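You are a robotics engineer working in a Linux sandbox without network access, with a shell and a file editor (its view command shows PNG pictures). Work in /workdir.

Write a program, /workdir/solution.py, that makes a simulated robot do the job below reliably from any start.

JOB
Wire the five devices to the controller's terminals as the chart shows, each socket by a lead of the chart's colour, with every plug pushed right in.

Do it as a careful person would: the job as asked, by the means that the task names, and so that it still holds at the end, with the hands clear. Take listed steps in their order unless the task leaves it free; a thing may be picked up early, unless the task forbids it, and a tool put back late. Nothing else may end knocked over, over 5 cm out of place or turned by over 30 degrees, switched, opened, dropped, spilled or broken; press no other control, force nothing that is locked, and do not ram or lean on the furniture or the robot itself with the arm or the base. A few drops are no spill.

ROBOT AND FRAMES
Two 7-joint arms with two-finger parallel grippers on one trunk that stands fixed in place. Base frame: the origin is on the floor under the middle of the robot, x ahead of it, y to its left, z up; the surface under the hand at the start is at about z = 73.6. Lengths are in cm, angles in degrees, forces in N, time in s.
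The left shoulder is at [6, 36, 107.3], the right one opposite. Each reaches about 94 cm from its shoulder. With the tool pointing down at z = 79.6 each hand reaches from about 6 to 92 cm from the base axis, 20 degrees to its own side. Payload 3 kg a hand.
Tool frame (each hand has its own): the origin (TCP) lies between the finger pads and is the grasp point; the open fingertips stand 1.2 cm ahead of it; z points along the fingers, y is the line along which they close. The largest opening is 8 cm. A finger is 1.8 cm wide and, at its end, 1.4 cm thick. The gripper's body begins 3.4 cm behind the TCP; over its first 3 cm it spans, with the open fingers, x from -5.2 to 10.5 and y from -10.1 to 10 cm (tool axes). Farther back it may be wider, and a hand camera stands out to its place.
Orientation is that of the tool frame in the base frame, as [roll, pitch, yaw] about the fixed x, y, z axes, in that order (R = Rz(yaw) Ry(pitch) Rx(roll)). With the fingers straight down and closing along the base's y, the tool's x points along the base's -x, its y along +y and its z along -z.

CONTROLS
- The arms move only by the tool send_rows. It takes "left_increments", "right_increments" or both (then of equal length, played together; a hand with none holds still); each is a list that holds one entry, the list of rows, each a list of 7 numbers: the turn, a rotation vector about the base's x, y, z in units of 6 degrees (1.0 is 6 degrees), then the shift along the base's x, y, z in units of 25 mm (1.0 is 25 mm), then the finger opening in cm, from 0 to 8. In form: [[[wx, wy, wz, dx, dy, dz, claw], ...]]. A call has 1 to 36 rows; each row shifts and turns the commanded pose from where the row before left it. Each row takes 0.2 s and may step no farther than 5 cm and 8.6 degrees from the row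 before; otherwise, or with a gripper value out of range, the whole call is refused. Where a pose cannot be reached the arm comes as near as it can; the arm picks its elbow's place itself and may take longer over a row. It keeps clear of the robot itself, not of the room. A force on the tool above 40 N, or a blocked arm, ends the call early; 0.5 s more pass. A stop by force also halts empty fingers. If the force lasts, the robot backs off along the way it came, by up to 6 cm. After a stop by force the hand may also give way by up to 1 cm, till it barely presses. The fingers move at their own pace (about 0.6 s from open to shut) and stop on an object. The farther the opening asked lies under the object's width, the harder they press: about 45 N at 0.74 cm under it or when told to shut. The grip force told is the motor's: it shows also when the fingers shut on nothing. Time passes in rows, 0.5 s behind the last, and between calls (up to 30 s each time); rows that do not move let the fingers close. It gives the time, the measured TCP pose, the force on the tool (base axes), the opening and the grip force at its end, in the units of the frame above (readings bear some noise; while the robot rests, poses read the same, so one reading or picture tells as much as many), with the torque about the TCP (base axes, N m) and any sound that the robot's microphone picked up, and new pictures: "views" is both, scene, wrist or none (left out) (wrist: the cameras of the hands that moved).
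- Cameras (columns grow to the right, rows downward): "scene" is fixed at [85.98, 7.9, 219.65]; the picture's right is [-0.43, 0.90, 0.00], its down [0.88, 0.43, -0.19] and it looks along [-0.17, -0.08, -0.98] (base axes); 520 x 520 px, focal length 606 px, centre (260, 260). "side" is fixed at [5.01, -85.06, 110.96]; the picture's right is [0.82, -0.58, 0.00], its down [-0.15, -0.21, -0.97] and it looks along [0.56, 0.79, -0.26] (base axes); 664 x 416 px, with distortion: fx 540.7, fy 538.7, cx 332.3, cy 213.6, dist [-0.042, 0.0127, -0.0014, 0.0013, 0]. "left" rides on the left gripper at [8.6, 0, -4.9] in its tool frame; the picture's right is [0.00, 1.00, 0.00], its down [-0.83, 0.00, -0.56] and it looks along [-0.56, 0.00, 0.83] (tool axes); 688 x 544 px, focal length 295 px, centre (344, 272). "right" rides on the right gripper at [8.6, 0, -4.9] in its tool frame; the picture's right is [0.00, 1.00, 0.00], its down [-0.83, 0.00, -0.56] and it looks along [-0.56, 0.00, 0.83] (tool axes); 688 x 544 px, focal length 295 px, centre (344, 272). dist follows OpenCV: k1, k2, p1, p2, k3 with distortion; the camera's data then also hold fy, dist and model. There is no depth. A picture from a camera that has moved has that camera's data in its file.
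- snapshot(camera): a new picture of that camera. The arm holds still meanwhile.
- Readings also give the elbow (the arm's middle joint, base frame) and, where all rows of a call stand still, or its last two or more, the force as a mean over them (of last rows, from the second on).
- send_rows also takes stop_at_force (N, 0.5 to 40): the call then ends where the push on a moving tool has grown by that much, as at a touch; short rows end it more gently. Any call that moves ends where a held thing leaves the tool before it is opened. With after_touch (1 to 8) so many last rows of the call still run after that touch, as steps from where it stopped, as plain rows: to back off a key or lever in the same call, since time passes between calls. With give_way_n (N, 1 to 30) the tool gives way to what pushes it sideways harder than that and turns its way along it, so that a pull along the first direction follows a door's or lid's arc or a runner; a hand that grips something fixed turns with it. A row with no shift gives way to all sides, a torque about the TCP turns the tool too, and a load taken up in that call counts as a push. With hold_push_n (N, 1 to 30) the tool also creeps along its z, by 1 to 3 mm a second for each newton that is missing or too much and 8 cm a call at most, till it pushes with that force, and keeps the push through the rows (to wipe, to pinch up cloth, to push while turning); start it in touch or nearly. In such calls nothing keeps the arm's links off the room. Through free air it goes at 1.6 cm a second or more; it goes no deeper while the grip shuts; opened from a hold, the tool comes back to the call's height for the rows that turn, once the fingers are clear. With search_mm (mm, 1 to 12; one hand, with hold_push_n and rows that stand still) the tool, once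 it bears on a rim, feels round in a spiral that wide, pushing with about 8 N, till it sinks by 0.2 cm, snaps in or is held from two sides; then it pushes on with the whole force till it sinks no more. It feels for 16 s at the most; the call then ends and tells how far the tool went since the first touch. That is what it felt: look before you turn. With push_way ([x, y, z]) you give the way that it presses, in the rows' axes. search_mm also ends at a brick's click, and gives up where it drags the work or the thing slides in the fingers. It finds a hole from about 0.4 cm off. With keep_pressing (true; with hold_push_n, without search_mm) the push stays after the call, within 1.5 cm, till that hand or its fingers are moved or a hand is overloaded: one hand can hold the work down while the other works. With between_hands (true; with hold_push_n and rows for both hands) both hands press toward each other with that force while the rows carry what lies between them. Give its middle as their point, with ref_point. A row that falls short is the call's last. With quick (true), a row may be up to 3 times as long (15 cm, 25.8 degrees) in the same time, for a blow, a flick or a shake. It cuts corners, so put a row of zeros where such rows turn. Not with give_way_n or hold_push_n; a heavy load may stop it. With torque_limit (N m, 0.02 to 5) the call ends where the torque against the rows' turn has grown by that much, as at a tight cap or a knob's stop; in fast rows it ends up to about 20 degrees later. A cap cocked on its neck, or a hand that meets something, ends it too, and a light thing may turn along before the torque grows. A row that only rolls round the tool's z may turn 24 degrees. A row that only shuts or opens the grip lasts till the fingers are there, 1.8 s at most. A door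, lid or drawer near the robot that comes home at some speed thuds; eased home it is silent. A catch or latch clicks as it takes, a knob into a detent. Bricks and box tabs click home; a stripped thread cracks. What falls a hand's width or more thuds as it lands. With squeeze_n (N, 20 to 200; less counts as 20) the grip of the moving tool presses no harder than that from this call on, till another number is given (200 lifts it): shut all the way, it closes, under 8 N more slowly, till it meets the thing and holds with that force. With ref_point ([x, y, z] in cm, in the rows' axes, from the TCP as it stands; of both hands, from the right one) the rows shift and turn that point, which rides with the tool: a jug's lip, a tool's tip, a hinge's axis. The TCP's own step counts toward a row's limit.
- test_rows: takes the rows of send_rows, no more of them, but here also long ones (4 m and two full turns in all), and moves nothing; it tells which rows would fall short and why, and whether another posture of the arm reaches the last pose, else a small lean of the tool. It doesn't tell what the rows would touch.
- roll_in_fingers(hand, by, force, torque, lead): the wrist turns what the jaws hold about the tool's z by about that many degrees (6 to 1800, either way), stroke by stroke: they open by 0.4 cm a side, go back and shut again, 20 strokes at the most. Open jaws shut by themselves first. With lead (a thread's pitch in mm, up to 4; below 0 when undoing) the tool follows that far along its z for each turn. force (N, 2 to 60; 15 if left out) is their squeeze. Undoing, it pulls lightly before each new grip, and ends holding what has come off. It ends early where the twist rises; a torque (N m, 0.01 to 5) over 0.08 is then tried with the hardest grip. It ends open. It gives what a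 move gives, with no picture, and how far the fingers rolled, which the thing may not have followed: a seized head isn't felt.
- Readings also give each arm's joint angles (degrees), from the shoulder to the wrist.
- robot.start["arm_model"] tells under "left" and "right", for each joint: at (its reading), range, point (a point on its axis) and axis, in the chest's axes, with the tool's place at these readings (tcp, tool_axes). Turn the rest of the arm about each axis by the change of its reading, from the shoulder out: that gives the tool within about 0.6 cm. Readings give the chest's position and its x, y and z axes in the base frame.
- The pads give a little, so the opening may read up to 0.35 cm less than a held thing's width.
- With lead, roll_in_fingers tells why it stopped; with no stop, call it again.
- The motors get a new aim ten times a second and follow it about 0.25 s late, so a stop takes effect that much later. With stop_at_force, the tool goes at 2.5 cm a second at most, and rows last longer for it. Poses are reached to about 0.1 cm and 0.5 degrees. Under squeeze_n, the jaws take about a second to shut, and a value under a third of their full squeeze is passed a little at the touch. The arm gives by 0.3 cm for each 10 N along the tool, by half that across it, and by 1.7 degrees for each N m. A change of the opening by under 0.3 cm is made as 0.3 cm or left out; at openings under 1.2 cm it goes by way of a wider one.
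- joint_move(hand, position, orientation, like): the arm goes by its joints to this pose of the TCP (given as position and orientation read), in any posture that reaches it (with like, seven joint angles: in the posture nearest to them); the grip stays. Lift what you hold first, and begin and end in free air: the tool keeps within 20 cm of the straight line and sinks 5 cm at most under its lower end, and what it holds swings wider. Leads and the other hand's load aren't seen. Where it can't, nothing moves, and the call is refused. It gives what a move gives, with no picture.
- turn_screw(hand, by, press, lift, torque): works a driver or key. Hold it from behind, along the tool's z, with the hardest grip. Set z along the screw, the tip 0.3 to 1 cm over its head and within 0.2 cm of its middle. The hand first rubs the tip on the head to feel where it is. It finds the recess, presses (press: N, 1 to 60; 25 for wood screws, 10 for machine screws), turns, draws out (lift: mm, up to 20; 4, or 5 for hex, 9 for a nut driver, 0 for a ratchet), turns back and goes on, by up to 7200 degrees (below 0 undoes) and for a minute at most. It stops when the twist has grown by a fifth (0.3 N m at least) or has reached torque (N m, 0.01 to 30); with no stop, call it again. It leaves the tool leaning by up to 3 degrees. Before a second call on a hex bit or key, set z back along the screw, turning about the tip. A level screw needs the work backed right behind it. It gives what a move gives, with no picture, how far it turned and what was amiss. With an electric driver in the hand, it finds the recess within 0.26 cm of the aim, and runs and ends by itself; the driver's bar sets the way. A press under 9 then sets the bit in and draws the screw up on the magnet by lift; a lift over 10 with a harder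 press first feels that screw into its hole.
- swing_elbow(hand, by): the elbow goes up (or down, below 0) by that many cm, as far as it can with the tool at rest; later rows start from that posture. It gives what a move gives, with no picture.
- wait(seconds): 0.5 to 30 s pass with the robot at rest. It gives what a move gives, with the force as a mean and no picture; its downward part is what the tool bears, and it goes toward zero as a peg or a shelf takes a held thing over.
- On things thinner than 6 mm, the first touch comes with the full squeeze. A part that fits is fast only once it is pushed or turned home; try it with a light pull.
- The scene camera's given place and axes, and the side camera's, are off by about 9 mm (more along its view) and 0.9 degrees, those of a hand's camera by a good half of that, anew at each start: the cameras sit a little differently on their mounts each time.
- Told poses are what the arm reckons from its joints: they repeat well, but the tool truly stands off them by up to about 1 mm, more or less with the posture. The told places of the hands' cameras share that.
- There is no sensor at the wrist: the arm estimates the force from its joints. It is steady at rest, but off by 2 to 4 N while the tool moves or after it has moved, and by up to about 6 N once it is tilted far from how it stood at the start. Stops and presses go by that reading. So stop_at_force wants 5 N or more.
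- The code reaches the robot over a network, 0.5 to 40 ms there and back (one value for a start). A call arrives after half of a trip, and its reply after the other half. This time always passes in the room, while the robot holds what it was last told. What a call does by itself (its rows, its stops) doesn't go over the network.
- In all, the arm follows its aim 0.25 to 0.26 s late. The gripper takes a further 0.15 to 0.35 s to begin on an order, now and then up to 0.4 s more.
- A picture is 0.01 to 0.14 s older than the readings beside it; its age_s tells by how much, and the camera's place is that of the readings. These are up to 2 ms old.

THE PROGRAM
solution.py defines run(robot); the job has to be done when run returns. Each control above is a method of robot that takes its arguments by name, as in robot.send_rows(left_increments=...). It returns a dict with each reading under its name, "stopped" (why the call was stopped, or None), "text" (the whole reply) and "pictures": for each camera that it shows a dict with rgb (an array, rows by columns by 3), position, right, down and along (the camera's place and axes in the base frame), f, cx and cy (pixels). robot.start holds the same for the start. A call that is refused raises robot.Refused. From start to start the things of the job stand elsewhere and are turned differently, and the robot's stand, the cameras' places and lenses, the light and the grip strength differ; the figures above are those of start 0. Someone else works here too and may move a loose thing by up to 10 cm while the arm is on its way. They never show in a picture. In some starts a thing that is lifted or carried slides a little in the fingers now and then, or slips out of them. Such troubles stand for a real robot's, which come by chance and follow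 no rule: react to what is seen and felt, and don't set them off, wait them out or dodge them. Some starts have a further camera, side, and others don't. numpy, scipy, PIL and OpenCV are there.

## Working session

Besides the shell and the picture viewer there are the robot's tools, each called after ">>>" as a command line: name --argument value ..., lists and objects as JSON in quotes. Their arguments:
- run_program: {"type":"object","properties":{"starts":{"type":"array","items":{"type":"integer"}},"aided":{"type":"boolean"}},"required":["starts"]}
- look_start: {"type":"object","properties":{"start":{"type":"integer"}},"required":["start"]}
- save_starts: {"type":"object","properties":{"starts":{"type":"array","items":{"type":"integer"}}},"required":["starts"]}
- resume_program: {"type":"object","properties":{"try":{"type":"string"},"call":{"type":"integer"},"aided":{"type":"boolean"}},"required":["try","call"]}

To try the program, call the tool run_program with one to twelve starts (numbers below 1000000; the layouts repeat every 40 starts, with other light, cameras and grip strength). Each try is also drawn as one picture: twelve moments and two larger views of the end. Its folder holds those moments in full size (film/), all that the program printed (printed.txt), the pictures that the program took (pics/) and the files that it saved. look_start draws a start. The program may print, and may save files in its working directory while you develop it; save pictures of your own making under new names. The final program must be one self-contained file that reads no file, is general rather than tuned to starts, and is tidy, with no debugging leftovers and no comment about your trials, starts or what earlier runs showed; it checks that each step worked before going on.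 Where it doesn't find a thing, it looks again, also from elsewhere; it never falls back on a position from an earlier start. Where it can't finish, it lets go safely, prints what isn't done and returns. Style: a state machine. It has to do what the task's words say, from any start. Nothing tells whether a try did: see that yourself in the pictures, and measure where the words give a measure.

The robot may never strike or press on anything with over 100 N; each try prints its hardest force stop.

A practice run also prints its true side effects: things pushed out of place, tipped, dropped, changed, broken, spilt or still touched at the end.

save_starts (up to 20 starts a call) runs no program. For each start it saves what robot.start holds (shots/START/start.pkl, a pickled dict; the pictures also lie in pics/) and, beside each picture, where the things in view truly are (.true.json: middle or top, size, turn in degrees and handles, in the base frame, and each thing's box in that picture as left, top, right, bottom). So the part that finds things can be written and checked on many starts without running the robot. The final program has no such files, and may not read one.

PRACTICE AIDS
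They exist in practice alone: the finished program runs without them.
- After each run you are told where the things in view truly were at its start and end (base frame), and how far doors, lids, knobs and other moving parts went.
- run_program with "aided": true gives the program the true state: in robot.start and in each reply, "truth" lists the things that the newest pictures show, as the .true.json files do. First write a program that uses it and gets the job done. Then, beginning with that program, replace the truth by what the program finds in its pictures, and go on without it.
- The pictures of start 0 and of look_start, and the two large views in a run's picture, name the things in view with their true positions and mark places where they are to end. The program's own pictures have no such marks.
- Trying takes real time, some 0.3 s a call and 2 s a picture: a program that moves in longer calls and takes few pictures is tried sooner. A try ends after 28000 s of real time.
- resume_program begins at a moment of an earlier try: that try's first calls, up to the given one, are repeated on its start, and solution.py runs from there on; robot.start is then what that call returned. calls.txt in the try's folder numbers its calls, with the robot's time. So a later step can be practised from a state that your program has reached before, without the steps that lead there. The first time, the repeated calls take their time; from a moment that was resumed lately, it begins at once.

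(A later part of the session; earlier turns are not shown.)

View /workdir/tmp/m.png

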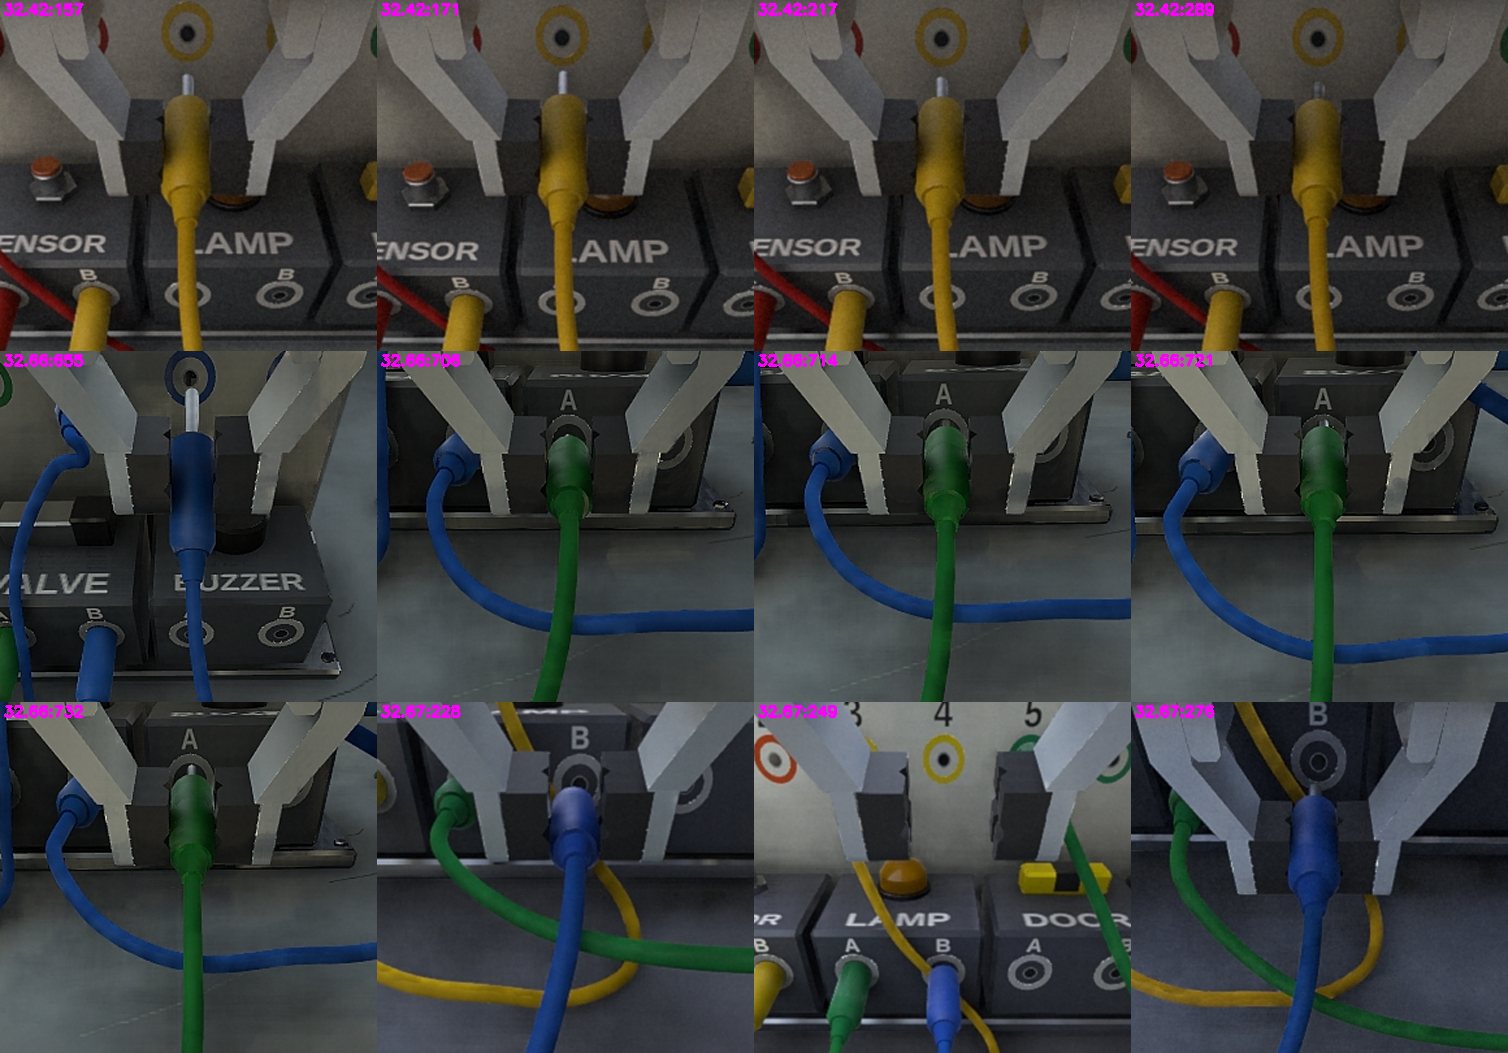

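```bash
cd /workdir && ls && wc -l src/*.py && ls runs | tail -15 && python3 -m pyflakes --version
```

```text
dev
pics
runs
shots
solution.py
src
start0
tmp
  213 src/p0_head.py
  195 src/p1_rig.py
  305 src/p2_bench.py
  329 src/p3_leads.py
  361 src/p4_plan.py
  676 src/p5_job.py
 2079 total
029_start25
030_start9
031_start26
032_start42
032_start43
032_start45
032_start47
032_start49
032_start53
032_start54
032_start55
032_start64
032_start65
032_start66
032_start67
python3.13: No module named pyflakes
```

```bash
cd /workdir && cat dev/build.py && cat src/p0_head.py src/p1_rig.py
```

```text
"""build.py [final] [limit=N] [resume=runs/X:call]"""
import sys,glob,base64,zlib,pickle
s=''.join(open(f).read() for f in sorted(glob.glob('/workdir/src/p*.py')))
a=dict(x.split('=') if '=' in x else (x,1) for x in sys.argv[1:])
if 'final' not in a:
    s+=open('/workdir/dev/spy.py').read()+open('/workdir/dev/x_run.py').read()
    if 'limit' in a: s+='LIMIT = %s\n'%a['limit']
    if 'resume' in a:
        sys.path.insert(0,'/workdir/dev'); from util import Try
        s+='RESUME = {}\n'
        for x in a['resume'].split(','):
            r,n,more=x.split(':'); T=Try(None,r); asked=int(n); n=max(k for k in T.states if k<=int(n)); st=pickle.load(open('%s/state_%03d.pkl'%(T.d,n),'rb')); st['clutter']=st['clutter'][::5]
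            import re
            m=re.search(r'\n\s*%d +[\d./]+ +([lr])\[[^\n]*\n== (ALIGN|CARRY) ([DT])(\d)'%asked,T.log)
            if m and asked!=n:
                h=re.search(r'== ALIGN \S+ try \d+ off \[([^\]]*)\] lean (\S+)',T.log[m.start():]); n=asked
                st['held']=(m[2],{'l':'left','r':'right'}[m[1]],('DT'.index(m[3]),int(m[4])),[float(v) for v in h[1].split()],float(h[2]),float(re.search(r'\] y(\S+)',m[0])[1])); print(st['held'])
            clock=T.rep[max(k for k in T.rep if k<=n and 'clock' in T.rep[k][2])][2]['clock']; print(T.d,n,clock)
            s+='RESUME[%r] = (%d, %r, %d)\n'%(clock,n,base64.b64encode(zlib.compress(pickle.dumps(st))).decode(),int(more))
    if 'extra' in a: s+=open(a['extra']).read()
open('/workdir/solution.py','w').write(s); compile(s,'s','exec')
"""Wires five devices to a controller with ten patch leads, as its chart shows.

Lengths are in cm and angles in degrees. Most of the work is done in the bench
frame: its origin lies on the bench under the middle of the devices' front, x
points into the sockets, y to the left and z up.
"""
import itertools
import math
import re
import statistics
from collections import Counter
from dataclasses import dataclass, replace
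from enum import Enum, auto

import cv2
import numpy as np
from scipy import ndimage
from scipy.cluster.hierarchy import fclusterdata
from scipy.optimize import least_squares, linear_sum_assignment, minimize
from scipy.spatial import ConvexHull, cKDTree
from scipy.spatial.transform import Rotation
from scipy.special import expit

HANDS = ("left", "right")
SIDE = {"left": 1, "right": -1}
OTHER = {"left": "right", "right": "left"}
RED, YELLOW, GREEN, BLUE = COLOURS = range(4)
COLOUR_NAMES = ("red", "yellow", "green", "blue")
HUES = np.array([0.0, 50.0, 135.0, 214.0])
HUE_SPREAD = np.array([25.0, 25.0, 40.0, 30.0])
PALEST = np.array([0.38, 0.42, 0.25, 0.32])

# The equipment, at its nominal size; its true scale is measured.
DEVICE_ROW, TERMINAL_ROW = 0, 1
TERMINAL_COLOURS = [RED] * 2 + [YELLOW] * 2 + [GREEN] * 3 + [BLUE] * 3
BENCH_AHEAD, BENCH_HEIGHT = 58.0, 74.0  # where the first look is aimed
BENCH_FRONT, BENCH_BACK, BENCH_SIDE = -23.3, 42.0, 61.0
PITCH, ROW_DEPTH, ROW_HEIGHT = 3.7, (0.0, 6.43), (3.3, 10.11)
RING_RADII, HOLE_RADIUS = (0.62, 0.95), 0.27
UNIT_BOXES = (((-0.6, 13.4), 20.5, 0.6), ((0.0, 6.4), 18.4, 5.2),
              ((1.8, 6.4), 16.5, 6.8), ((6.4, 12.9), 19.1, 12.9))  # depth, half width, top
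LABEL_OFFSET, LABEL_SIZE = np.array([1.29, 0.0, 2.69]), 0.65
CHART_LEAN, CHART_HALF_WIDTH, CHART_LENGTH, CHART_NUMBERS = 30.0, 22.6, 32.8, 26.06
CHART_COLUMNS = np.add.outer(8.72 * np.arange(2, -3, -1), [1.97, -1.97]).ravel()

# A plug, as radii at distances behind the front of its barrel.
BARREL = np.array([[0.0, 0.55], [0.08, 0.618], [2.88, 0.618], [3.29, 0.4]])
NECK = np.array([[3.2, 0.36], [4.0, 0.27]])
PLUG_RADIUS, PLUG_MIDDLE, PLUG_END, PIN_LENGTH = 0.62, 1.6, 4.0, 1.6
CABLE_RADIUS, CABLE_LENGTH = 0.2, 29.0

# How far a plug may be off a guess: ahead, left, up, in yaw, in pitch, and its outline in pixels.
LYING_SPREAD = np.array([0.6, 0.6, 0.03, 20.0, 1.0, 0.0])
PROPPED_SPREAD = np.array([0.6, 0.6, 0.15, 20.0, 4.0, 0.0])
HELD_SPREAD = np.array([0.05, 0.2, 0.0, 0.0, 0.3, 0.7])
SLIPPED_SPREAD = np.array([0.3, 0.2, 0.015, 0.0, 10.0, 0.7])
SEATED_SPREAD = np.array([0.5, 0.05, 0.0, 1.0, 0.0, 0.3])

# The robot.
ROW_TIME, ROW_TURN, ROWS_PER_CALL = 0.2, 7.5, 36
FAST, CARRYING, SLOW = 23.0, 14.0, 2.5
WIDE_OPEN = 8.0
CAMERA_ON_TOOL = np.array([8.6, 0.0, -4.9])
FINGER_CORNER = np.array([0.88, 0.0, 1.0])
FINGER_LENGTH, FINGER_HALF_WIDTH, FINGER_THICKNESS = 1.2, 0.9, 1.43
WRIST_HEIGHT, WRIST_OFFSET = 20.7, 8.8
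FOLDED, STRETCHED = 27.0, 70.0  # from shoulder to wrist
STIFFNESS = 30.0  # N for each cm

# The way of working.
PICK_OPENING, TUG_OPENING, NECK_OPENING = 2.0, 1.4, 0.55
HOVER, TUG_HEIGHT, HOIST_HEIGHT, TRAVEL_HEIGHT, HANGING_HEIGHT = 7.0, 2.7, 11.0, 17.0, 36.0
ACROSS = 30.0  # how far a hand goes into the other's side
TAIL_PLACE, TAIL_YAW = np.array([-13.5, -13.0, 0.0]), -70.0  # from its lead's device socket
TOUCHDOWNS = ((-10, -8, 24, 30), (-15, -10, 20, 60), (-15, -8, 24, 20), (-13, -15, 15, 45))
STAND_OFF = (1.6, 3.2)
LEANS, BARREL_GRIPS, NECK_GRIP = (0, 10, 15), (1.1, 1.4, 1.75, 2.0, 2.2), 4.3
ENTERED, PINCHING, RIGHT_IN = 0.65, 0.42, 0.12  # gaps between a plug and its socket
TOUCH_FORCE, ENTERING_FORCE, PUSH_FORCE = 10.0, 20.0, 32.0
REGRIP_COST = 2.0
TRIES_PER_SOCKET = 12

DOWN = np.diag([-1.0, 1.0, -1.0])
UP = np.array([0.0, 0.0, 1.0])
INWARD = np.array([1.0, 0.0, 0.0])


# ---------------------------------------------------------------- geometry and pictures

def heading(yaw, pitch=0.0):
    yaw, pitch = math.radians(yaw), math.radians(pitch)
    level = math.cos(pitch)
    return np.array([level * math.cos(yaw), level * math.sin(yaw), math.sin(pitch)])


def facing(yaw, pitch=0.0):
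    """The axes ahead, left and up of something that points this way."""
    return np.column_stack([heading(yaw, pitch), heading(yaw + 90), heading(yaw, pitch + 90)])


def tool_axes(yaw=0.0, tilt=0.0):
    """Fingers down with the camera behind them, facing `yaw`; `tilt` swings them ahead."""
    return facing(yaw, tilt) @ DOWN


def bearing(vectors):
    return np.degrees(np.arctan2(vectors[..., 1], vectors[..., 0]))


def wrap(degrees):
    return (degrees + 180.0) % 360.0 - 180.0


def length(vectors):
    return np.linalg.norm(vectors, axis=-1)


def lattice(*ranges):
    """All combinations of the values, one to a row."""
    return np.stack(np.meshgrid(*ranges, indexing="ij"), axis=-1).reshape(-1, len(ranges))


def distance_to(others, points):
    """How far each of the points is from the nearest of the others, seen from above."""
    return cKDTree(others[:, :2]).query(points[..., :2])[0]


def thinned(points, spacing):
    return points[np.unique(np.round(points / spacing), axis=0, return_index=True)[1]]


def sample(image, pixels):
    """Bilinear values of an image at (column, row) pairs; zero outside it."""
    flat = np.asarray(pixels, np.float32).reshape(-1, 2)
    grid = np.pad(flat, ((0, 256 - len(flat) % 256), (0, 0))).reshape(-1, 256, 2)
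    values = cv2.remap(image, grid, None, cv2.INTER_LINEAR).reshape((-1,) + image.shape[2:])
    return values[:len(flat)].reshape(pixels.shape[:-1] + image.shape[2:])


def chroma(rgb):
    red, green, blue = np.moveaxis(rgb, -1, 0)
    return np.stack([red - (green + blue) / 2, 0.866 * (green - blue)], axis=-1)


def nearest_colour(logs):
    return int(np.abs(wrap(bearing(chroma(logs)) - HUES)).argmin())


def colour_cover(rgb, grey):
    """For each of the leads' colours, the share of each pixel that it covers."""
    balanced = (cv2.GaussianBlur(rgb.astype(np.float32), (0, 0), 0.6) + 10) / (grey + 10)
    tint = chroma(np.log(balanced))
    hue, purity, amount = bearing(tint), length(tint), length(chroma(np.sqrt(balanced)))
    covers = []
    for colour in COLOURS:
        alike = np.abs(wrap(hue - HUES[colour])) < HUE_SPREAD[colour]
        own = (amount * alike * np.clip(4 * purity / PALEST[colour] - 3, 0, 1)).astype(np.float32)
        full = np.maximum(cv2.dilate(own, np.ones((5, 5))), 0.5 * PALEST[colour])
        covers.append(np.clip(2 * own / full - 0.5, 0, 1))
    return np.array(covers, np.float32)


class Camera:
    """A pinhole camera with its picture; the columns of `axes` are right, down and along."""

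    def __init__(self, rgb, position, axes, focal, centre):
        self.rgb, self.position, self.axes = rgb, position, axes
        self.focal, self.centre = focal, centre

    @classmethod
    def of(cls, picture):
        axes = np.column_stack([picture[key] for key in ("right", "down", "along")])
        return cls(np.ascontiguousarray(picture["rgb"], np.uint8),
                   np.array(picture["position"], float), Rotation.from_matrix(axes).as_matrix(),
                   picture["f"], np.array([picture["cx"], picture["cy"]]) - 0.5)

    def placed(self, position, axes):
        return Camera(self.rgb, position, axes, self.focal, self.centre)

    def corrected(self, mount):
        """The camera shifted and turned on its mount, in its own axes."""
        spin = Rotation.from_rotvec(mount[3:], degrees=True).as_matrix()
        return self.placed(self.position + self.axes @ mount[:3], self.axes @ spin)

    def depth(self, points):
        return (points - self.position) @ self.axes[:, 2]

    def project(self, points):
        local = (points - self.position) @ self.axes
        return self.centre + self.focal * local[..., :2] / np.maximum(local[..., 2:], 0.1)

    def sees(self, points, margin=0.0):
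        pixels = self.project(points)
        size = np.array(self.rgb.shape[1::-1]) - 1
        return np.all((pixels >= margin) & (pixels <= size - margin), axis=-1)

    def at_height(self, pixels, height):
        rays = (pixels - self.centre) / self.focal @ self.axes[:, :2].T + self.axes[:, 2]
        return self.position + rays * (height - self.position[2]) / np.minimum(rays[..., 2:], -1e-3)

    def read(self, image, points):
        return sample(image, self.project(points))


class Solid:
    """A convex obstacle."""

    def __init__(self, corners):
        self.corners = corners
        self.faces = np.unique(ConvexHull(corners).equations.round(6), axis=0)

    def gap(self, points):
        return (points @ self.faces[:, :3].T + self.faces[:, 3]).max(axis=-1)


# ---------------------------------------------------------------- the arms

@dataclass
class Pose:
    """A pose of the tool; its yaw counts on beyond a half turn, as the wrist does."""
    place: np.ndarray
    yaw: float = 0.0
    tilt: float = 0.0

    def __post_init__(self):
        self.place = np.array(self.place, float)

    @property
    def axes(self):
        return tool_axes(self.yaw, self.tilt)

    def shifted(self, by):
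        return Pose(self.place + by, self.yaw, self.tilt)

    def at_height(self, height):
        return Pose([*self.place[:2], height], self.yaw, self.tilt)

    def towards(self, other, share):
        return Pose(self.place + share * (other.place - self.place),
                    self.yaw + share * (other.yaw - self.yaw),
                    self.tilt + share * (other.tilt - self.tilt))


def in_free_air(pose):
    return pose.place[0] < 0.0 and pose.place[2] > TRAVEL_HEIGHT - 1.0


class Rig:
    """Moves the hands through poses of the bench frame and keeps the newest readings."""

    def __init__(self, robot, bench):
        self.robot, self.bench = robot, bench
        self.reply = robot.start
        self.sounds = set()
        self.opening = {hand: WIDE_OPEN for hand in HANDS}
        self.yaw = {hand: 0.0 for hand in HANDS}
        self.aim = {hand: self.reading(hand) for hand in HANDS}
        self.models = robot.start["arm_model"]

    def reading(self, hand):
        """The tool's measured place and axes in the base frame."""
        axes = Rotation.from_euler("xyz", self.reply[hand + "_orientation"], degrees=True)
        return np.array(self.reply[hand + "_position"], float), axes.as_matrix()

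    def tool(self, hand):
        return self.bench.from_base(*self.reading(hand))

    def as_pose(self, hand, place, axes):
        yaw = math.degrees(math.atan2(-axes[0, 1], axes[1, 1]))
        tilt = math.degrees(math.atan2(-axes[2, 0], -axes[2, 2]))
        return Pose(place, self.yaw[hand] + wrap(yaw - self.yaw[hand]), tilt)

    def pose(self, hand):
        return self.as_pose(hand, *self.tool(hand))

    def commanded(self, hand):
        return self.as_pose(hand, *self.bench.from_base(*self.aim[hand]))

    def width(self, hand):
        return self.reply[hand + "_width"]

    def force(self, hand):
        return np.array(self.reply[hand + "_force"]) @ self.bench.axes

    def shoulder(self, hand):
        place = np.add(self.reply["chest position"], self.models[hand]["point"][1])
        return self.bench.from_base(place, np.eye(3))[0]

    def spare_turn(self, hand, pose):
        """About how much farther the wrist could turn than it does at this pose."""
        low, high = self.models[hand]["range"][-1]
        angle = -SIDE[hand] * bearing((pose.place - self.shoulder(hand)) @ pose.axes @ DOWN)
        angle += 360.0 * round((SIDE[hand] * pose.yaw - angle) / 360.0)
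        return min(angle - low, high - angle)

    def span(self, hand, pose):
        """How far the wrist is from the shoulder at this pose."""
        wrist = (pose.place - self.shoulder(hand)) @ pose.axes - WRIST_HEIGHT * UP
        return math.hypot(length(wrist[:2]) - WRIST_OFFSET, wrist[2])

    def within_reach(self, hand, pose, margin=2.0):
        """The pose, moved towards the shoulder or away from it as far as is needed."""
        span, inward = self.span(hand, pose), heading(bearing(self.shoulder(hand) - pose.place))
        return pose.shifted(1.2 * (span - np.clip(span, FOLDED, STRETCHED - margin)) * inward)

    def steps(self, hand, path, speed):
        """The path from the commanded pose on, cut into one pose for each row."""
        poses = [self.commanded(hand)]
        for goal in path:
            start = poses[-1]
            angle = math.hypot(goal.yaw - start.yaw, goal.tilt - start.tilt)
            count = math.ceil(max(length(goal.place - start.place) / (speed * ROW_TIME),
                                  angle / ROW_TURN, 1))
            poses += [start.towards(goal, (k + 1) / count) for k in range(count)]
        return poses[1:]

    def rows(self, hand, poses):
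        frames = [self.aim[hand]] + [self.bench.to_base(pose.place, pose.axes) for pose in poses]
        return [[*(Rotation.from_matrix(axes @ last_axes.T).as_rotvec(degrees=True) / 6).tolist(),
                 *((place - last_place) / 2.5).tolist(), self.opening[hand]]
                for (last_place, last_axes), (place, axes) in zip(frames, frames[1:])]

    def call(self, control, **arguments):
        """Uses one of the robot's moving controls; tells whether that went as asked."""
        try:
            self.reply = control(**arguments)
        except self.robot.Refused as refusal:
            self.reply = {**self.reply, "stopped": "refused", "text": str(refusal)}
        for heard in re.findall(r"heard:(.*)", self.reply["text"]):
            self.sounds.update(re.findall(r"\w+", heard))
        return not self.reply["stopped"] and "out of reach" not in self.reply["text"]

    def send(self, rows, **options):
        increments = {hand + "_increments": [rows[hand]] for hand in rows}
        done = self.call(self.robot.send_rows, **increments, **options)
        for hand in rows:
            if self.reply["stopped"] or length(rows[hand][-1][:6]) < 1e-6:
                self.aim[hand] = self.reading(hand)
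            elif not done or length(self.reading(hand)[0] - self.aim[hand][0]) > 1.5:
                self.stay(hand, 2)
        return done

    def move_both(self, paths, speed=FAST, settle=0, tolerance=0.6, **options):
        """Takes each hand along its path; tells whether they all got to the end."""
        steps = {hand: self.steps(hand, path, speed) for hand, path in paths.items()}
        count = max(map(len, steps.values())) + settle
        for first in range(0, count, ROWS_PER_CALL):
            rows = {}
            for hand, poses in steps.items():
                part = (poses + poses[-1:] * count)[first:min(first + ROWS_PER_CALL, count)]
                rows[hand] = self.rows(hand, part)
                self.aim[hand] = self.bench.to_base(part[-1].place, part[-1].axes)
                self.yaw[hand] = part[len(part) // 2].yaw
            done = self.send(rows, **options)
            self.yaw = {hand: self.pose(hand).yaw for hand in HANDS}
            if not done:
                return False
        return all(self.is_at(hand, path[-1], tolerance) for hand, path in paths.items())

    def move(self, hand, *path, **options):
        return self.move_both({hand: path}, **options)

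    def feel(self, hand, *path, speed=SLOW, force=TOUCH_FORCE, **options):
        """Moves slowly and stops at a touch."""
        return self.move(hand, *path, speed=speed, stop_at_force=force, **options)

    def untwist(self, hand):
        """Brings a twisted arm's elbow back up, if its hand is in free air; tells whether it did."""
        pose, angles = self.within_reach(hand, self.pose(hand)), self.reply[hand + "_joint angles"]
        if max(abs(angles[2]), abs(angles[4]) - 15.0) < 40.0 or not in_free_air(pose):
            return False
        place, axes = self.bench.to_base(pose.place, pose.axes)
        swing = bearing(pose.place - self.shoulder(hand))
        first, last = SIDE[hand] * np.array([-swing - self.bench.yaw, pose.yaw - swing])
        done = self.call(self.robot.joint_move, hand=hand, position=place.tolist(),
                         orientation=Rotation.from_matrix(axes).as_euler("xyz", True).tolist(),
                         like=[float(first), 10.0, 0.0, 120.0, 0.0, 55.0, float(last)])
        self.stay(hand, 2)
        return done

    def is_at(self, hand, goal, tolerance=0.6):
        pose = self.pose(hand)
        return length(pose.place - goal.place) < tolerance and abs(pose.yaw - goal.yaw) < 4.0

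    def stay(self, hand, count, **options):
        self.send({hand: [[0.0] * 6 + [self.opening[hand]]] * count}, **options)

    def grip(self, hand, opening):
        self.opening[hand] = float(opening)
        self.stay(hand, 2)

    def can_reach(self, hand, *path):
        poses = self.steps(hand, path, FAST)
        stride = math.ceil(len(poses) / ROWS_PER_CALL)
        rows = self.rows(hand, poses[::-stride][::-1])
        try:
            reply = self.robot.test_rows(**{hand + "_increments": [rows]})
        except self.robot.Refused:
            return False
        return "every row is in reach" in reply["text"]

    def picture(self, hand):
        """A new picture with the camera's place as the robot tells it."""
        return Camera.of(self.robot.snapshot(camera=hand)["pictures"][hand])

    def sight(self, hand):
        place, axes = self.tool(hand)
        return Sight(self.bench, hand, self.picture(hand), place + axes @ FINGER_CORNER)
```

```bash
cd /workdir && sed -n 1,380p src/p5_job.py
```

```text
# ---------------------------------------------------------------- the job

class State(Enum):
    LOCATE = auto()
    SURVEY = auto()
    READ_CHART = auto()
    CHOOSE = auto()
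    CLEAR = auto()
    FIND_LEAD = auto()
    FIND_END = auto()
    TUG = auto()
    GRASP = auto()
    CARRY = auto()
    ALIGN = auto()
    SWEEP = auto()
    INSERT = auto()
    PRESS = auto()
    RELEASE = auto()
    PUSH_FROM_BEHIND = auto()
    SET_DOWN = auto()
    UNPLUG = auto()
    INSPECT = auto()
    FINISH = auto()
    DONE = auto()


def socket_name(socket):
    row, index = socket
    return f"terminal {index + 1}" if row == TERMINAL_ROW else f"device {index // 2 + 1}{'AB'[index % 2]}"


class Job:
    """The state machine: each state is a method that gives the next state."""

    def __init__(self, robot):
        self.bench = Bench()
        self.rig = Rig(robot, self.bench)
        self.seats, self.mates = {}, {}  # by socket, in the order of work
        self.seated, self.doubtful, self.tries = set(), set(), Counter()
        self.clutter, self.tried = np.zeros((0, 3)), []
        self.socket = self.grip = self.hold = self.scene = None
        self.attempts = self.sweeps = self.pushes = self.inspections = self.faults = 0
        self.first_views = iter(((-18, 17, 20, -15, 15), (-19, 19, 22, -25, 12), (-22, 16, 26, 0, 12),
                                 (-16, 22, 19, -35, 15), (-12, 17, 22, -5, 15), (-20, 17, 20, -20, 15)))

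    def step(self, state):
        """Carries out a state; if its pictures defy the measuring, the socket is begun anew."""
        try:
            return getattr(self, state.name.lower())()
        except (ArithmeticError, LookupError, ValueError, cv2.error):
            self.faults += 1
            if self.faults > 8:
                return State.DONE if state is State.FINISH else State.FINISH
            if self.grip and self.rig.opening[self.hand] == 0.0:
                return State.SET_DOWN
            return State.CHOOSE if self.seats else State.LOCATE

    @property
    def hand(self):
        return self.grip.hand

    @property
    def seat(self):
        return self.seats[self.socket]

    @property
    def anchor(self):
        """The other end of the lead in work, if that is plugged in."""
        mate = self.mates[self.socket]
        return self.seats[mate] if mate in self.seated else None

    @property
    def leaning(self):
        """Whether the hand has to lean back from a plug above the socket."""
        return self.socket[0] == DEVICE_ROW and (TERMINAL_ROW, self.socket[1]) in self.seated

    def holds_plug(self):
        return abs(self.rig.width(self.hand) - 2 * PLUG_RADIUS * self.bench.scale + 0.1) < 0.2

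    def view_with_both(self, x, y, z, yaw, tilt):
        """Brings the hands to mirrored poses; gives their (hand, camera) views."""
        poses = {hand: Pose([x, SIDE[hand] * y, z], SIDE[hand] * yaw, tilt) for hand in HANDS}
        self.rig.move_both({hand: [self.rig.within_reach(hand, pose)]
                            for hand, pose in poses.items()}, settle=2)
        return [(hand, self.rig.picture(hand)) for hand in HANDS]

    def travel(self, hand, pose):
        """Takes a hand to a pose, easing its arm where need be; tells whether it got there."""
        for _ in range(3):
            arrived = self.rig.move(hand, *route(self.rig, hand, pose), settle=2)
            eased = self.rig.untwist(hand)
            if arrived or not (eased or self.unfold(hand)):
                break
        return arrived

    def unfold(self, hand):
        """Takes a folded arm out from its shoulder and turns its wrist back; tells whether it did."""
        rig, pose = self.rig, self.rig.pose(hand)
        outward = bearing(pose.place - rig.shoulder(hand))
        far = np.clip(STRETCHED - 10.0 - rig.span(hand, pose), -4.0, 7.0)
        turn, room = np.clip(outward - pose.yaw, -20.0, 20.0), min(1.0, hand_gap(self.bench, pose))
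        for share, rise, aside in itertools.product((1.0, 0.4), (3.0, 0.0), (0, -45, 45, -80, 80)):
            goal = Pose(pose.place + share * (far * heading(outward + aside) + rise * UP),
                        pose.yaw + share * turn, pose.tilt)
            if hand_gap(self.bench, pose, goal) >= room and rig.can_reach(hand, goal):
                return rig.feel(hand, goal, settle=1)
        return False

    def park(self, hand):
        pose = self.rig.within_reach(hand, Pose([-10.0, 56.0 * SIDE[hand], 26.0]))
        if not self.rig.is_at(hand, pose):
            self.travel(hand, pose)

    def go(self, hand, pose):
        self.park(OTHER[hand])
        return self.travel(hand, pose)

    def look(self, hand):
        scene = Scene(self.rig.sight(hand), [self.seats[socket] for socket in self.seated])
        unseen = scene.camera.read(scene.open_view, self.clutter) < 0.5
        self.clutter = np.vstack([self.clutter[unseen], thinned(scene.points, 0.3)])
        return scene

    def locate(self):
        """Looks at the bench from one place after another, till both hands' cameras show the unit."""
        self.rig.opening = dict.fromkeys(HANDS, WIDE_OPEN)
        self.rig.move_both({hand: [Pose([-18.0, 17.0 * SIDE[hand], 32.0], 0.0, 10.0)] for hand in HANDS})
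        found = any(self.bench.locate(self.view_with_both(*pose)) for pose in self.first_views)
        return State.SURVEY if found else State.FINISH

    def survey(self):
        """Measures the sockets' places and the cameras' mounts from close by."""
        rig, bench = self.rig, self.bench
        views = [(hand, told) for hand, told, _, _ in bench.sightings]
        views += self.view_with_both(-7, 14.5, 14, 10, 20)
        views += self.view_with_both(-12, 24, 14, -40, 15)
        rig.opening = dict.fromkeys(HANDS, PICK_OPENING)
        on_tool = {hand: [] for hand in HANDS}
        for pose in ((-9, 22, 13, -90, 0), (-3, 20, 22, 0, -21)):
            for hand, told in self.view_with_both(*pose):
                place, axes = rig.reading(hand)
                on_tool[hand].append(told.placed((told.position - place) @ axes, axes.T @ told.axes))
                views.append((hand, told))
        if not bench.fit(views) or len(bench.sightings) < len(views) - 2:
            return State.LOCATE
        for hand, told in views[-2:]:
            bench.sight_fingers(hand, on_tool[hand], rig.width(hand))
            bench.measure_grey(hand, told)
        bench.adjust()
        bench.outline_unit()
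        for hand in HANDS:
            self.look(hand)
        return State.READ_CHART

    def read_chart(self):
        rig, bench = self.rig, self.bench
        rig.opening = dict.fromkeys(HANDS, WIDE_OPEN)
        for x, y, z, tilt in ((6, 14, 40, 20), (2, 15, 44, 16), (6, 17, 37, 24)):
            poses = {hand: Pose([x, SIDE[hand] * y, z], 0.0, tilt) for hand in HANDS}
            rig.move_both({hand: [rig.within_reach(hand, poses[hand])] for hand in HANDS}, settle=2)
            sights = [rig.sight(hand) for hand in HANDS]
            place = find_chart(sights)
            terminals = read_chart(sights, place, bench)
            if terminals:
                break
        else:
            return State.FINISH
        bench.solids.append(chart_stand(place))
        for device, terminal in enumerate(terminals):
            ends = (DEVICE_ROW, device), (TERMINAL_ROW, terminal)
            for socket, mate in (ends, ends[::-1]):
                middle = bench.socket(*socket) - PLUG_MIDDLE * bench.scale * INWARD
                self.seats[socket] = Plug(TERMINAL_COLOURS[terminal], bench.scale, middle, 0.0)
                self.mates[socket] = mate
        return State.CHOOSE

    def choose(self):
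        self.bench.outline_plugs([self.seats[socket] for socket in self.seated if socket[0] == row]
                                 for row in (DEVICE_ROW, TERMINAL_ROW))
        for socket, mate in self.mates.items():
            due = socket not in self.seated and (socket[0] == DEVICE_ROW or mate in self.seated)
            if (due or socket in self.doubtful) and self.tries[socket] < TRIES_PER_SOCKET:
                if socket != self.socket:
                    self.socket, self.tried = socket, []
                self.tries[socket] += 1
                if not due:
                    return State.UNPLUG
                return State.FIND_END if self.anchor else State.CLEAR
        return State.INSPECT

    def holds(self):
        """The cost of holding a plug for the socket, by each able hand, lean and place on the barrel.

        A leaning hand reaches farther. A plug that can't go in as it is held has to be set down
        near the socket and taken anew.
        """
        rig, strains = self.rig, {}
        for hand, lean in itertools.product(HANDS, LEANS[-1:] if self.leaning else LEANS):
            spare = STRETCHED - rig.span(hand, grip_pose(self.seat.middle, 0.0, lean))
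            lays = self.anchor or rig.span(hand, touchdown(self.seat.middle)) < STRETCHED
            strains[hand, lean] = (0.08 * lean + 0.1 * max(0.0, 10.0 - spare) + 50.0 * (not lays)
                                   + 0.5 * max(0.0, 3.0 - spare) + 100.0 * (spare < 0.5))
        least = min(strains.values())
        strains = {key: strain - least for key, strain in strains.items() if strain < least + 25.0}
        costs = {}
        for (hand, _), lean, behind in itertools.product(strains, LEANS, BARREL_GRIPS):
            if (hand, lean) not in strains or self.leaning and behind < 2.0:
                cost = REGRIP_COST + 0.02 * lean + 0.5 * abs(behind - 1.75)
            else:
                cost = 1.4 * math.tanh(strains[hand, lean]) + abs(behind - (2.2 if lean > 10 else 1.75))
            costs[hand, lean, behind] = cost
        return costs

    def coming(self):
        """The device seats from the one in work on."""
        return [seat for socket, seat in self.seats.items()
                if socket[0] == DEVICE_ROW and socket >= self.socket and socket not in self.seated]

    def look_down(self, y):
        hand = "left" if y > -6.0 else "right"
        self.go(hand, self.rig.within_reach(hand, viewpoint(-11.0, y)))
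        return self.look(hand)

    def loose_leads(self, scene, colour):
        anchors, loops = [], []
        for socket in sorted(self.seated):
            seat, mate = self.seats[socket], self.mates[socket]
            if seat.colour == colour and mate in self.seated:
                loops.append((seat, self.seats[mate]))
            elif seat.colour == colour:
                anchors.append(seat)
        return scene.loose_leads(colour, anchors, loops)

    def take_best(self, grips, scene):
        """Settles on the cheapest grip that is in reach; gives the state that carries it out."""
        def cost(grip):
            near = 0.9 if grip.plug else 2.0
            return grip.cost + 2.0 * sum(length(grip.pose.place - at) < near for at in self.tried)

        failed = []
        for grip in sorted((grip for grip in grips if grip.cost < np.inf), key=cost):
            if len(failed) > 40 or sum(map(grip.resembles, failed)) > 3:
                continue
            self.park(OTHER[grip.hand])
            if self.rig.can_reach(grip.hand, *route(self.rig, grip.hand, grip.above()), *grip.path()):
                self.grip, self.scene = grip, scene
                self.tried.append(grip.pose.place)
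                return State.GRASP if grip.plug else State.TUG
            failed.append(grip)
        return None

    def grips_on(self, scene, lead):
        """The ways to take or free a lead of the socket's colour, or to draw another away."""
        rig, holds, grips = self.rig, self.holds(), []
        if lead.colour != self.seat.colour:
            return list(tugs(rig, scene, lead, self.clutter, HANDS, self.coming()))
        if lead.plug:
            burdened = scene.hidden_share(lead.plug, np.arange(3.0, 7.0, 0.1)) > 0.04
            grips = [grip.dearer(4.0 * burdened) for grip in plug_grips(rig, scene, lead.plug, holds)]
        if self.tried or min((grip.cost for grip in grips), default=np.inf) > 2.5:
            stubborn = self.tries[self.socket] % 4 == 0
            grips += [replace(grip, lift=HOIST_HEIGHT) if stubborn else grip
                      for grip in tugs(rig, scene, lead, self.clutter, hands_of(holds))]
        return grips

    def clear(self):
        """Draws loose leads out of the way of the next one."""
        self.scene = scene = self.look_down(self.seat.middle[1] - 7.0)
        if self.tries[self.socket] > 4:
            return State.FIND_LEAD
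        grips = [grip for colour in COLOURS if colour != self.seat.colour
                 for lead in self.loose_leads(scene, colour)
                 if trespass(self.seat, lead.points) > 1.0 for grip in self.grips_on(scene, lead)]
        return self.take_best(grips, scene) or State.FIND_LEAD

    def scenes(self, sides):
        for hand in sides:
            for pose in (viewpoint(-9.0, 24.0 * SIDE[hand]), Pose([6.0, 32.0 * SIDE[hand], 30.0])):
                self.go(hand, self.rig.within_reach(hand, pose))
                yield self.look(hand)

    def candidates(self):
        """Scenes with loose leads of the socket's colour, in the order in which to use them.

        First come those that are in the way, or will be before the colour's next turn; then
        those on the side that the work is leaving; last those that show only in part.
        """
        colour, later = self.seat.colour, self.coming()[1:]
        between = list(itertools.takewhile(lambda seat: seat.colour != colour, later))
        seen = [(self.scene, lead) for lead in self.loose_leads(self.scene, colour)]
        for seats in ([self.seat], between):
            yield self.scene, [lead for _, lead in seen if lead.partner
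                               and any(trespass(seat, lead.points) > 0.0 for seat in seats)]
        right_first = between == later and self.seat.middle[1] < 0.0
        for scene in self.scenes(HANDS[::-1] if right_first else HANDS):
            leads = self.loose_leads(scene, colour)
            seen += [(scene, lead) for lead in leads if not lead.partner]
            yield scene, [lead for lead in leads if lead.partner]
        seen.sort(key=lambda each: (not each[1].partner, not each[1].plug, -len(each[1].points)))
        for scene, lead in seen:
            yield scene, [lead]

    def find_lead(self):
        """Picks a lead of the socket's colour, the nearest if possible, to take or to tug free."""
        for scene, leads in self.candidates():
            grips = [grip.dearer(0.4 * length(lead.points.mean(axis=0) + 13.0 * INWARD))
                     for lead in leads for grip in self.grips_on(scene, lead)]
            state = self.take_best(grips, scene)
            if state:
                return state
        self.tries[self.socket] += 4
        return State.CHOOSE

    def find_end(self):
        """Looks for the free end of the lead in work; if that lies badly, the lead is laid anew."""
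        limit = 2.5 if self.tries[self.socket] <= 2 else np.inf
        for beside in (-7.0, -16.0) if len(self.tried) < 4 else ():
            scene = self.look_down(self.anchor.middle[1] + beside)
            plug, _ = scene.pair_off(self.seat.colour, [self.anchor])[self.anchor]
            grips = plug_grips(self.rig, scene, plug, self.holds()) if plug else []
            state = self.take_best([grip for grip in grips if grip.cost < limit], scene)
            if state:
                return state
        self.doubtful.add(self.mates[self.socket])
        self.tried = []
        return State.CHOOSE

    def close_on(self, grip):
        """Eases the fingers down to the grip, off anything that they touch, and shuts them."""
        rig, hand = self.rig, grip.hand
        self.grip, rig.opening[hand] = grip, grip.opening
        if not rig.feel(hand, grip.above(2.2), force=ENTERING_FORCE, settle=1):
            return
        unloaded = rig.force(hand)[2]
        if rig.feel(hand, grip.above(0.35)):
            rig.feel(hand, grip.pose, speed=0.5)
        if rig.reply["stopped"] or rig.force(hand)[2] > unloaded + 1.5:
            rig.move(hand, rig.pose(hand).shifted(0.04 * UP))
        if length(rig.pose(hand).place - grip.pose.place) < 0.4:
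            rig.grip(hand, 0.0)

    def let_go(self):
        """Opens the fingers and lifts them; if a cable catches them, they go up another way."""
        rig, hand = self.rig, self.hand
        rig.grip(hand, max(PICK_OPENING, rig.opening[hand]))
        pose = rig.pose(hand)
        for aside in ((0, 0, 0), (-5, 0, -2), (-5, 4, 0), (-5, -4, 0)):
            rig.feel(hand, pose.shifted(aside - HOVER * pose.axes[:, 2]))
            if not rig.reply["stopped"]:
                break
        return State.CHOOSE

    def hover(self):
        """Goes to above the chosen grip; tells whether the hand got there."""
        self.rig.opening[self.hand] = self.grip.opening
        return self.go(self.hand, self.grip.above())

    def give_up(self, grip):
        """Marks a grip that a closer look has ruled out."""
        self.tried += [grip.pose.place] * 2
        return State.CHOOSE

    def look_from_above(self, hand, place):
        """Looks at a place as steeply as the arm's reach, the unit and the chart allow."""
        for height, tilt in itertools.product((25.0, 32.0, 41.0), (-21.0, -5.0)):
            wanted = viewpoint(place[0], place[1], tilt, height)
            pose = self.rig.within_reach(hand, wanted)
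            in_view = tilt > -10.0 or length(pose.place - wanted.place) < 6.0
            if in_view and hand_gap(self.bench, pose) > 3.0:
                break
        self.go(hand, pose)
        return self.look(hand)

    def tug(self):
        """Looks at the chosen cable from above, where its height can't deceive, and draws it.

        If the whole lead shows from there, the grip is planned anew.
        """
```

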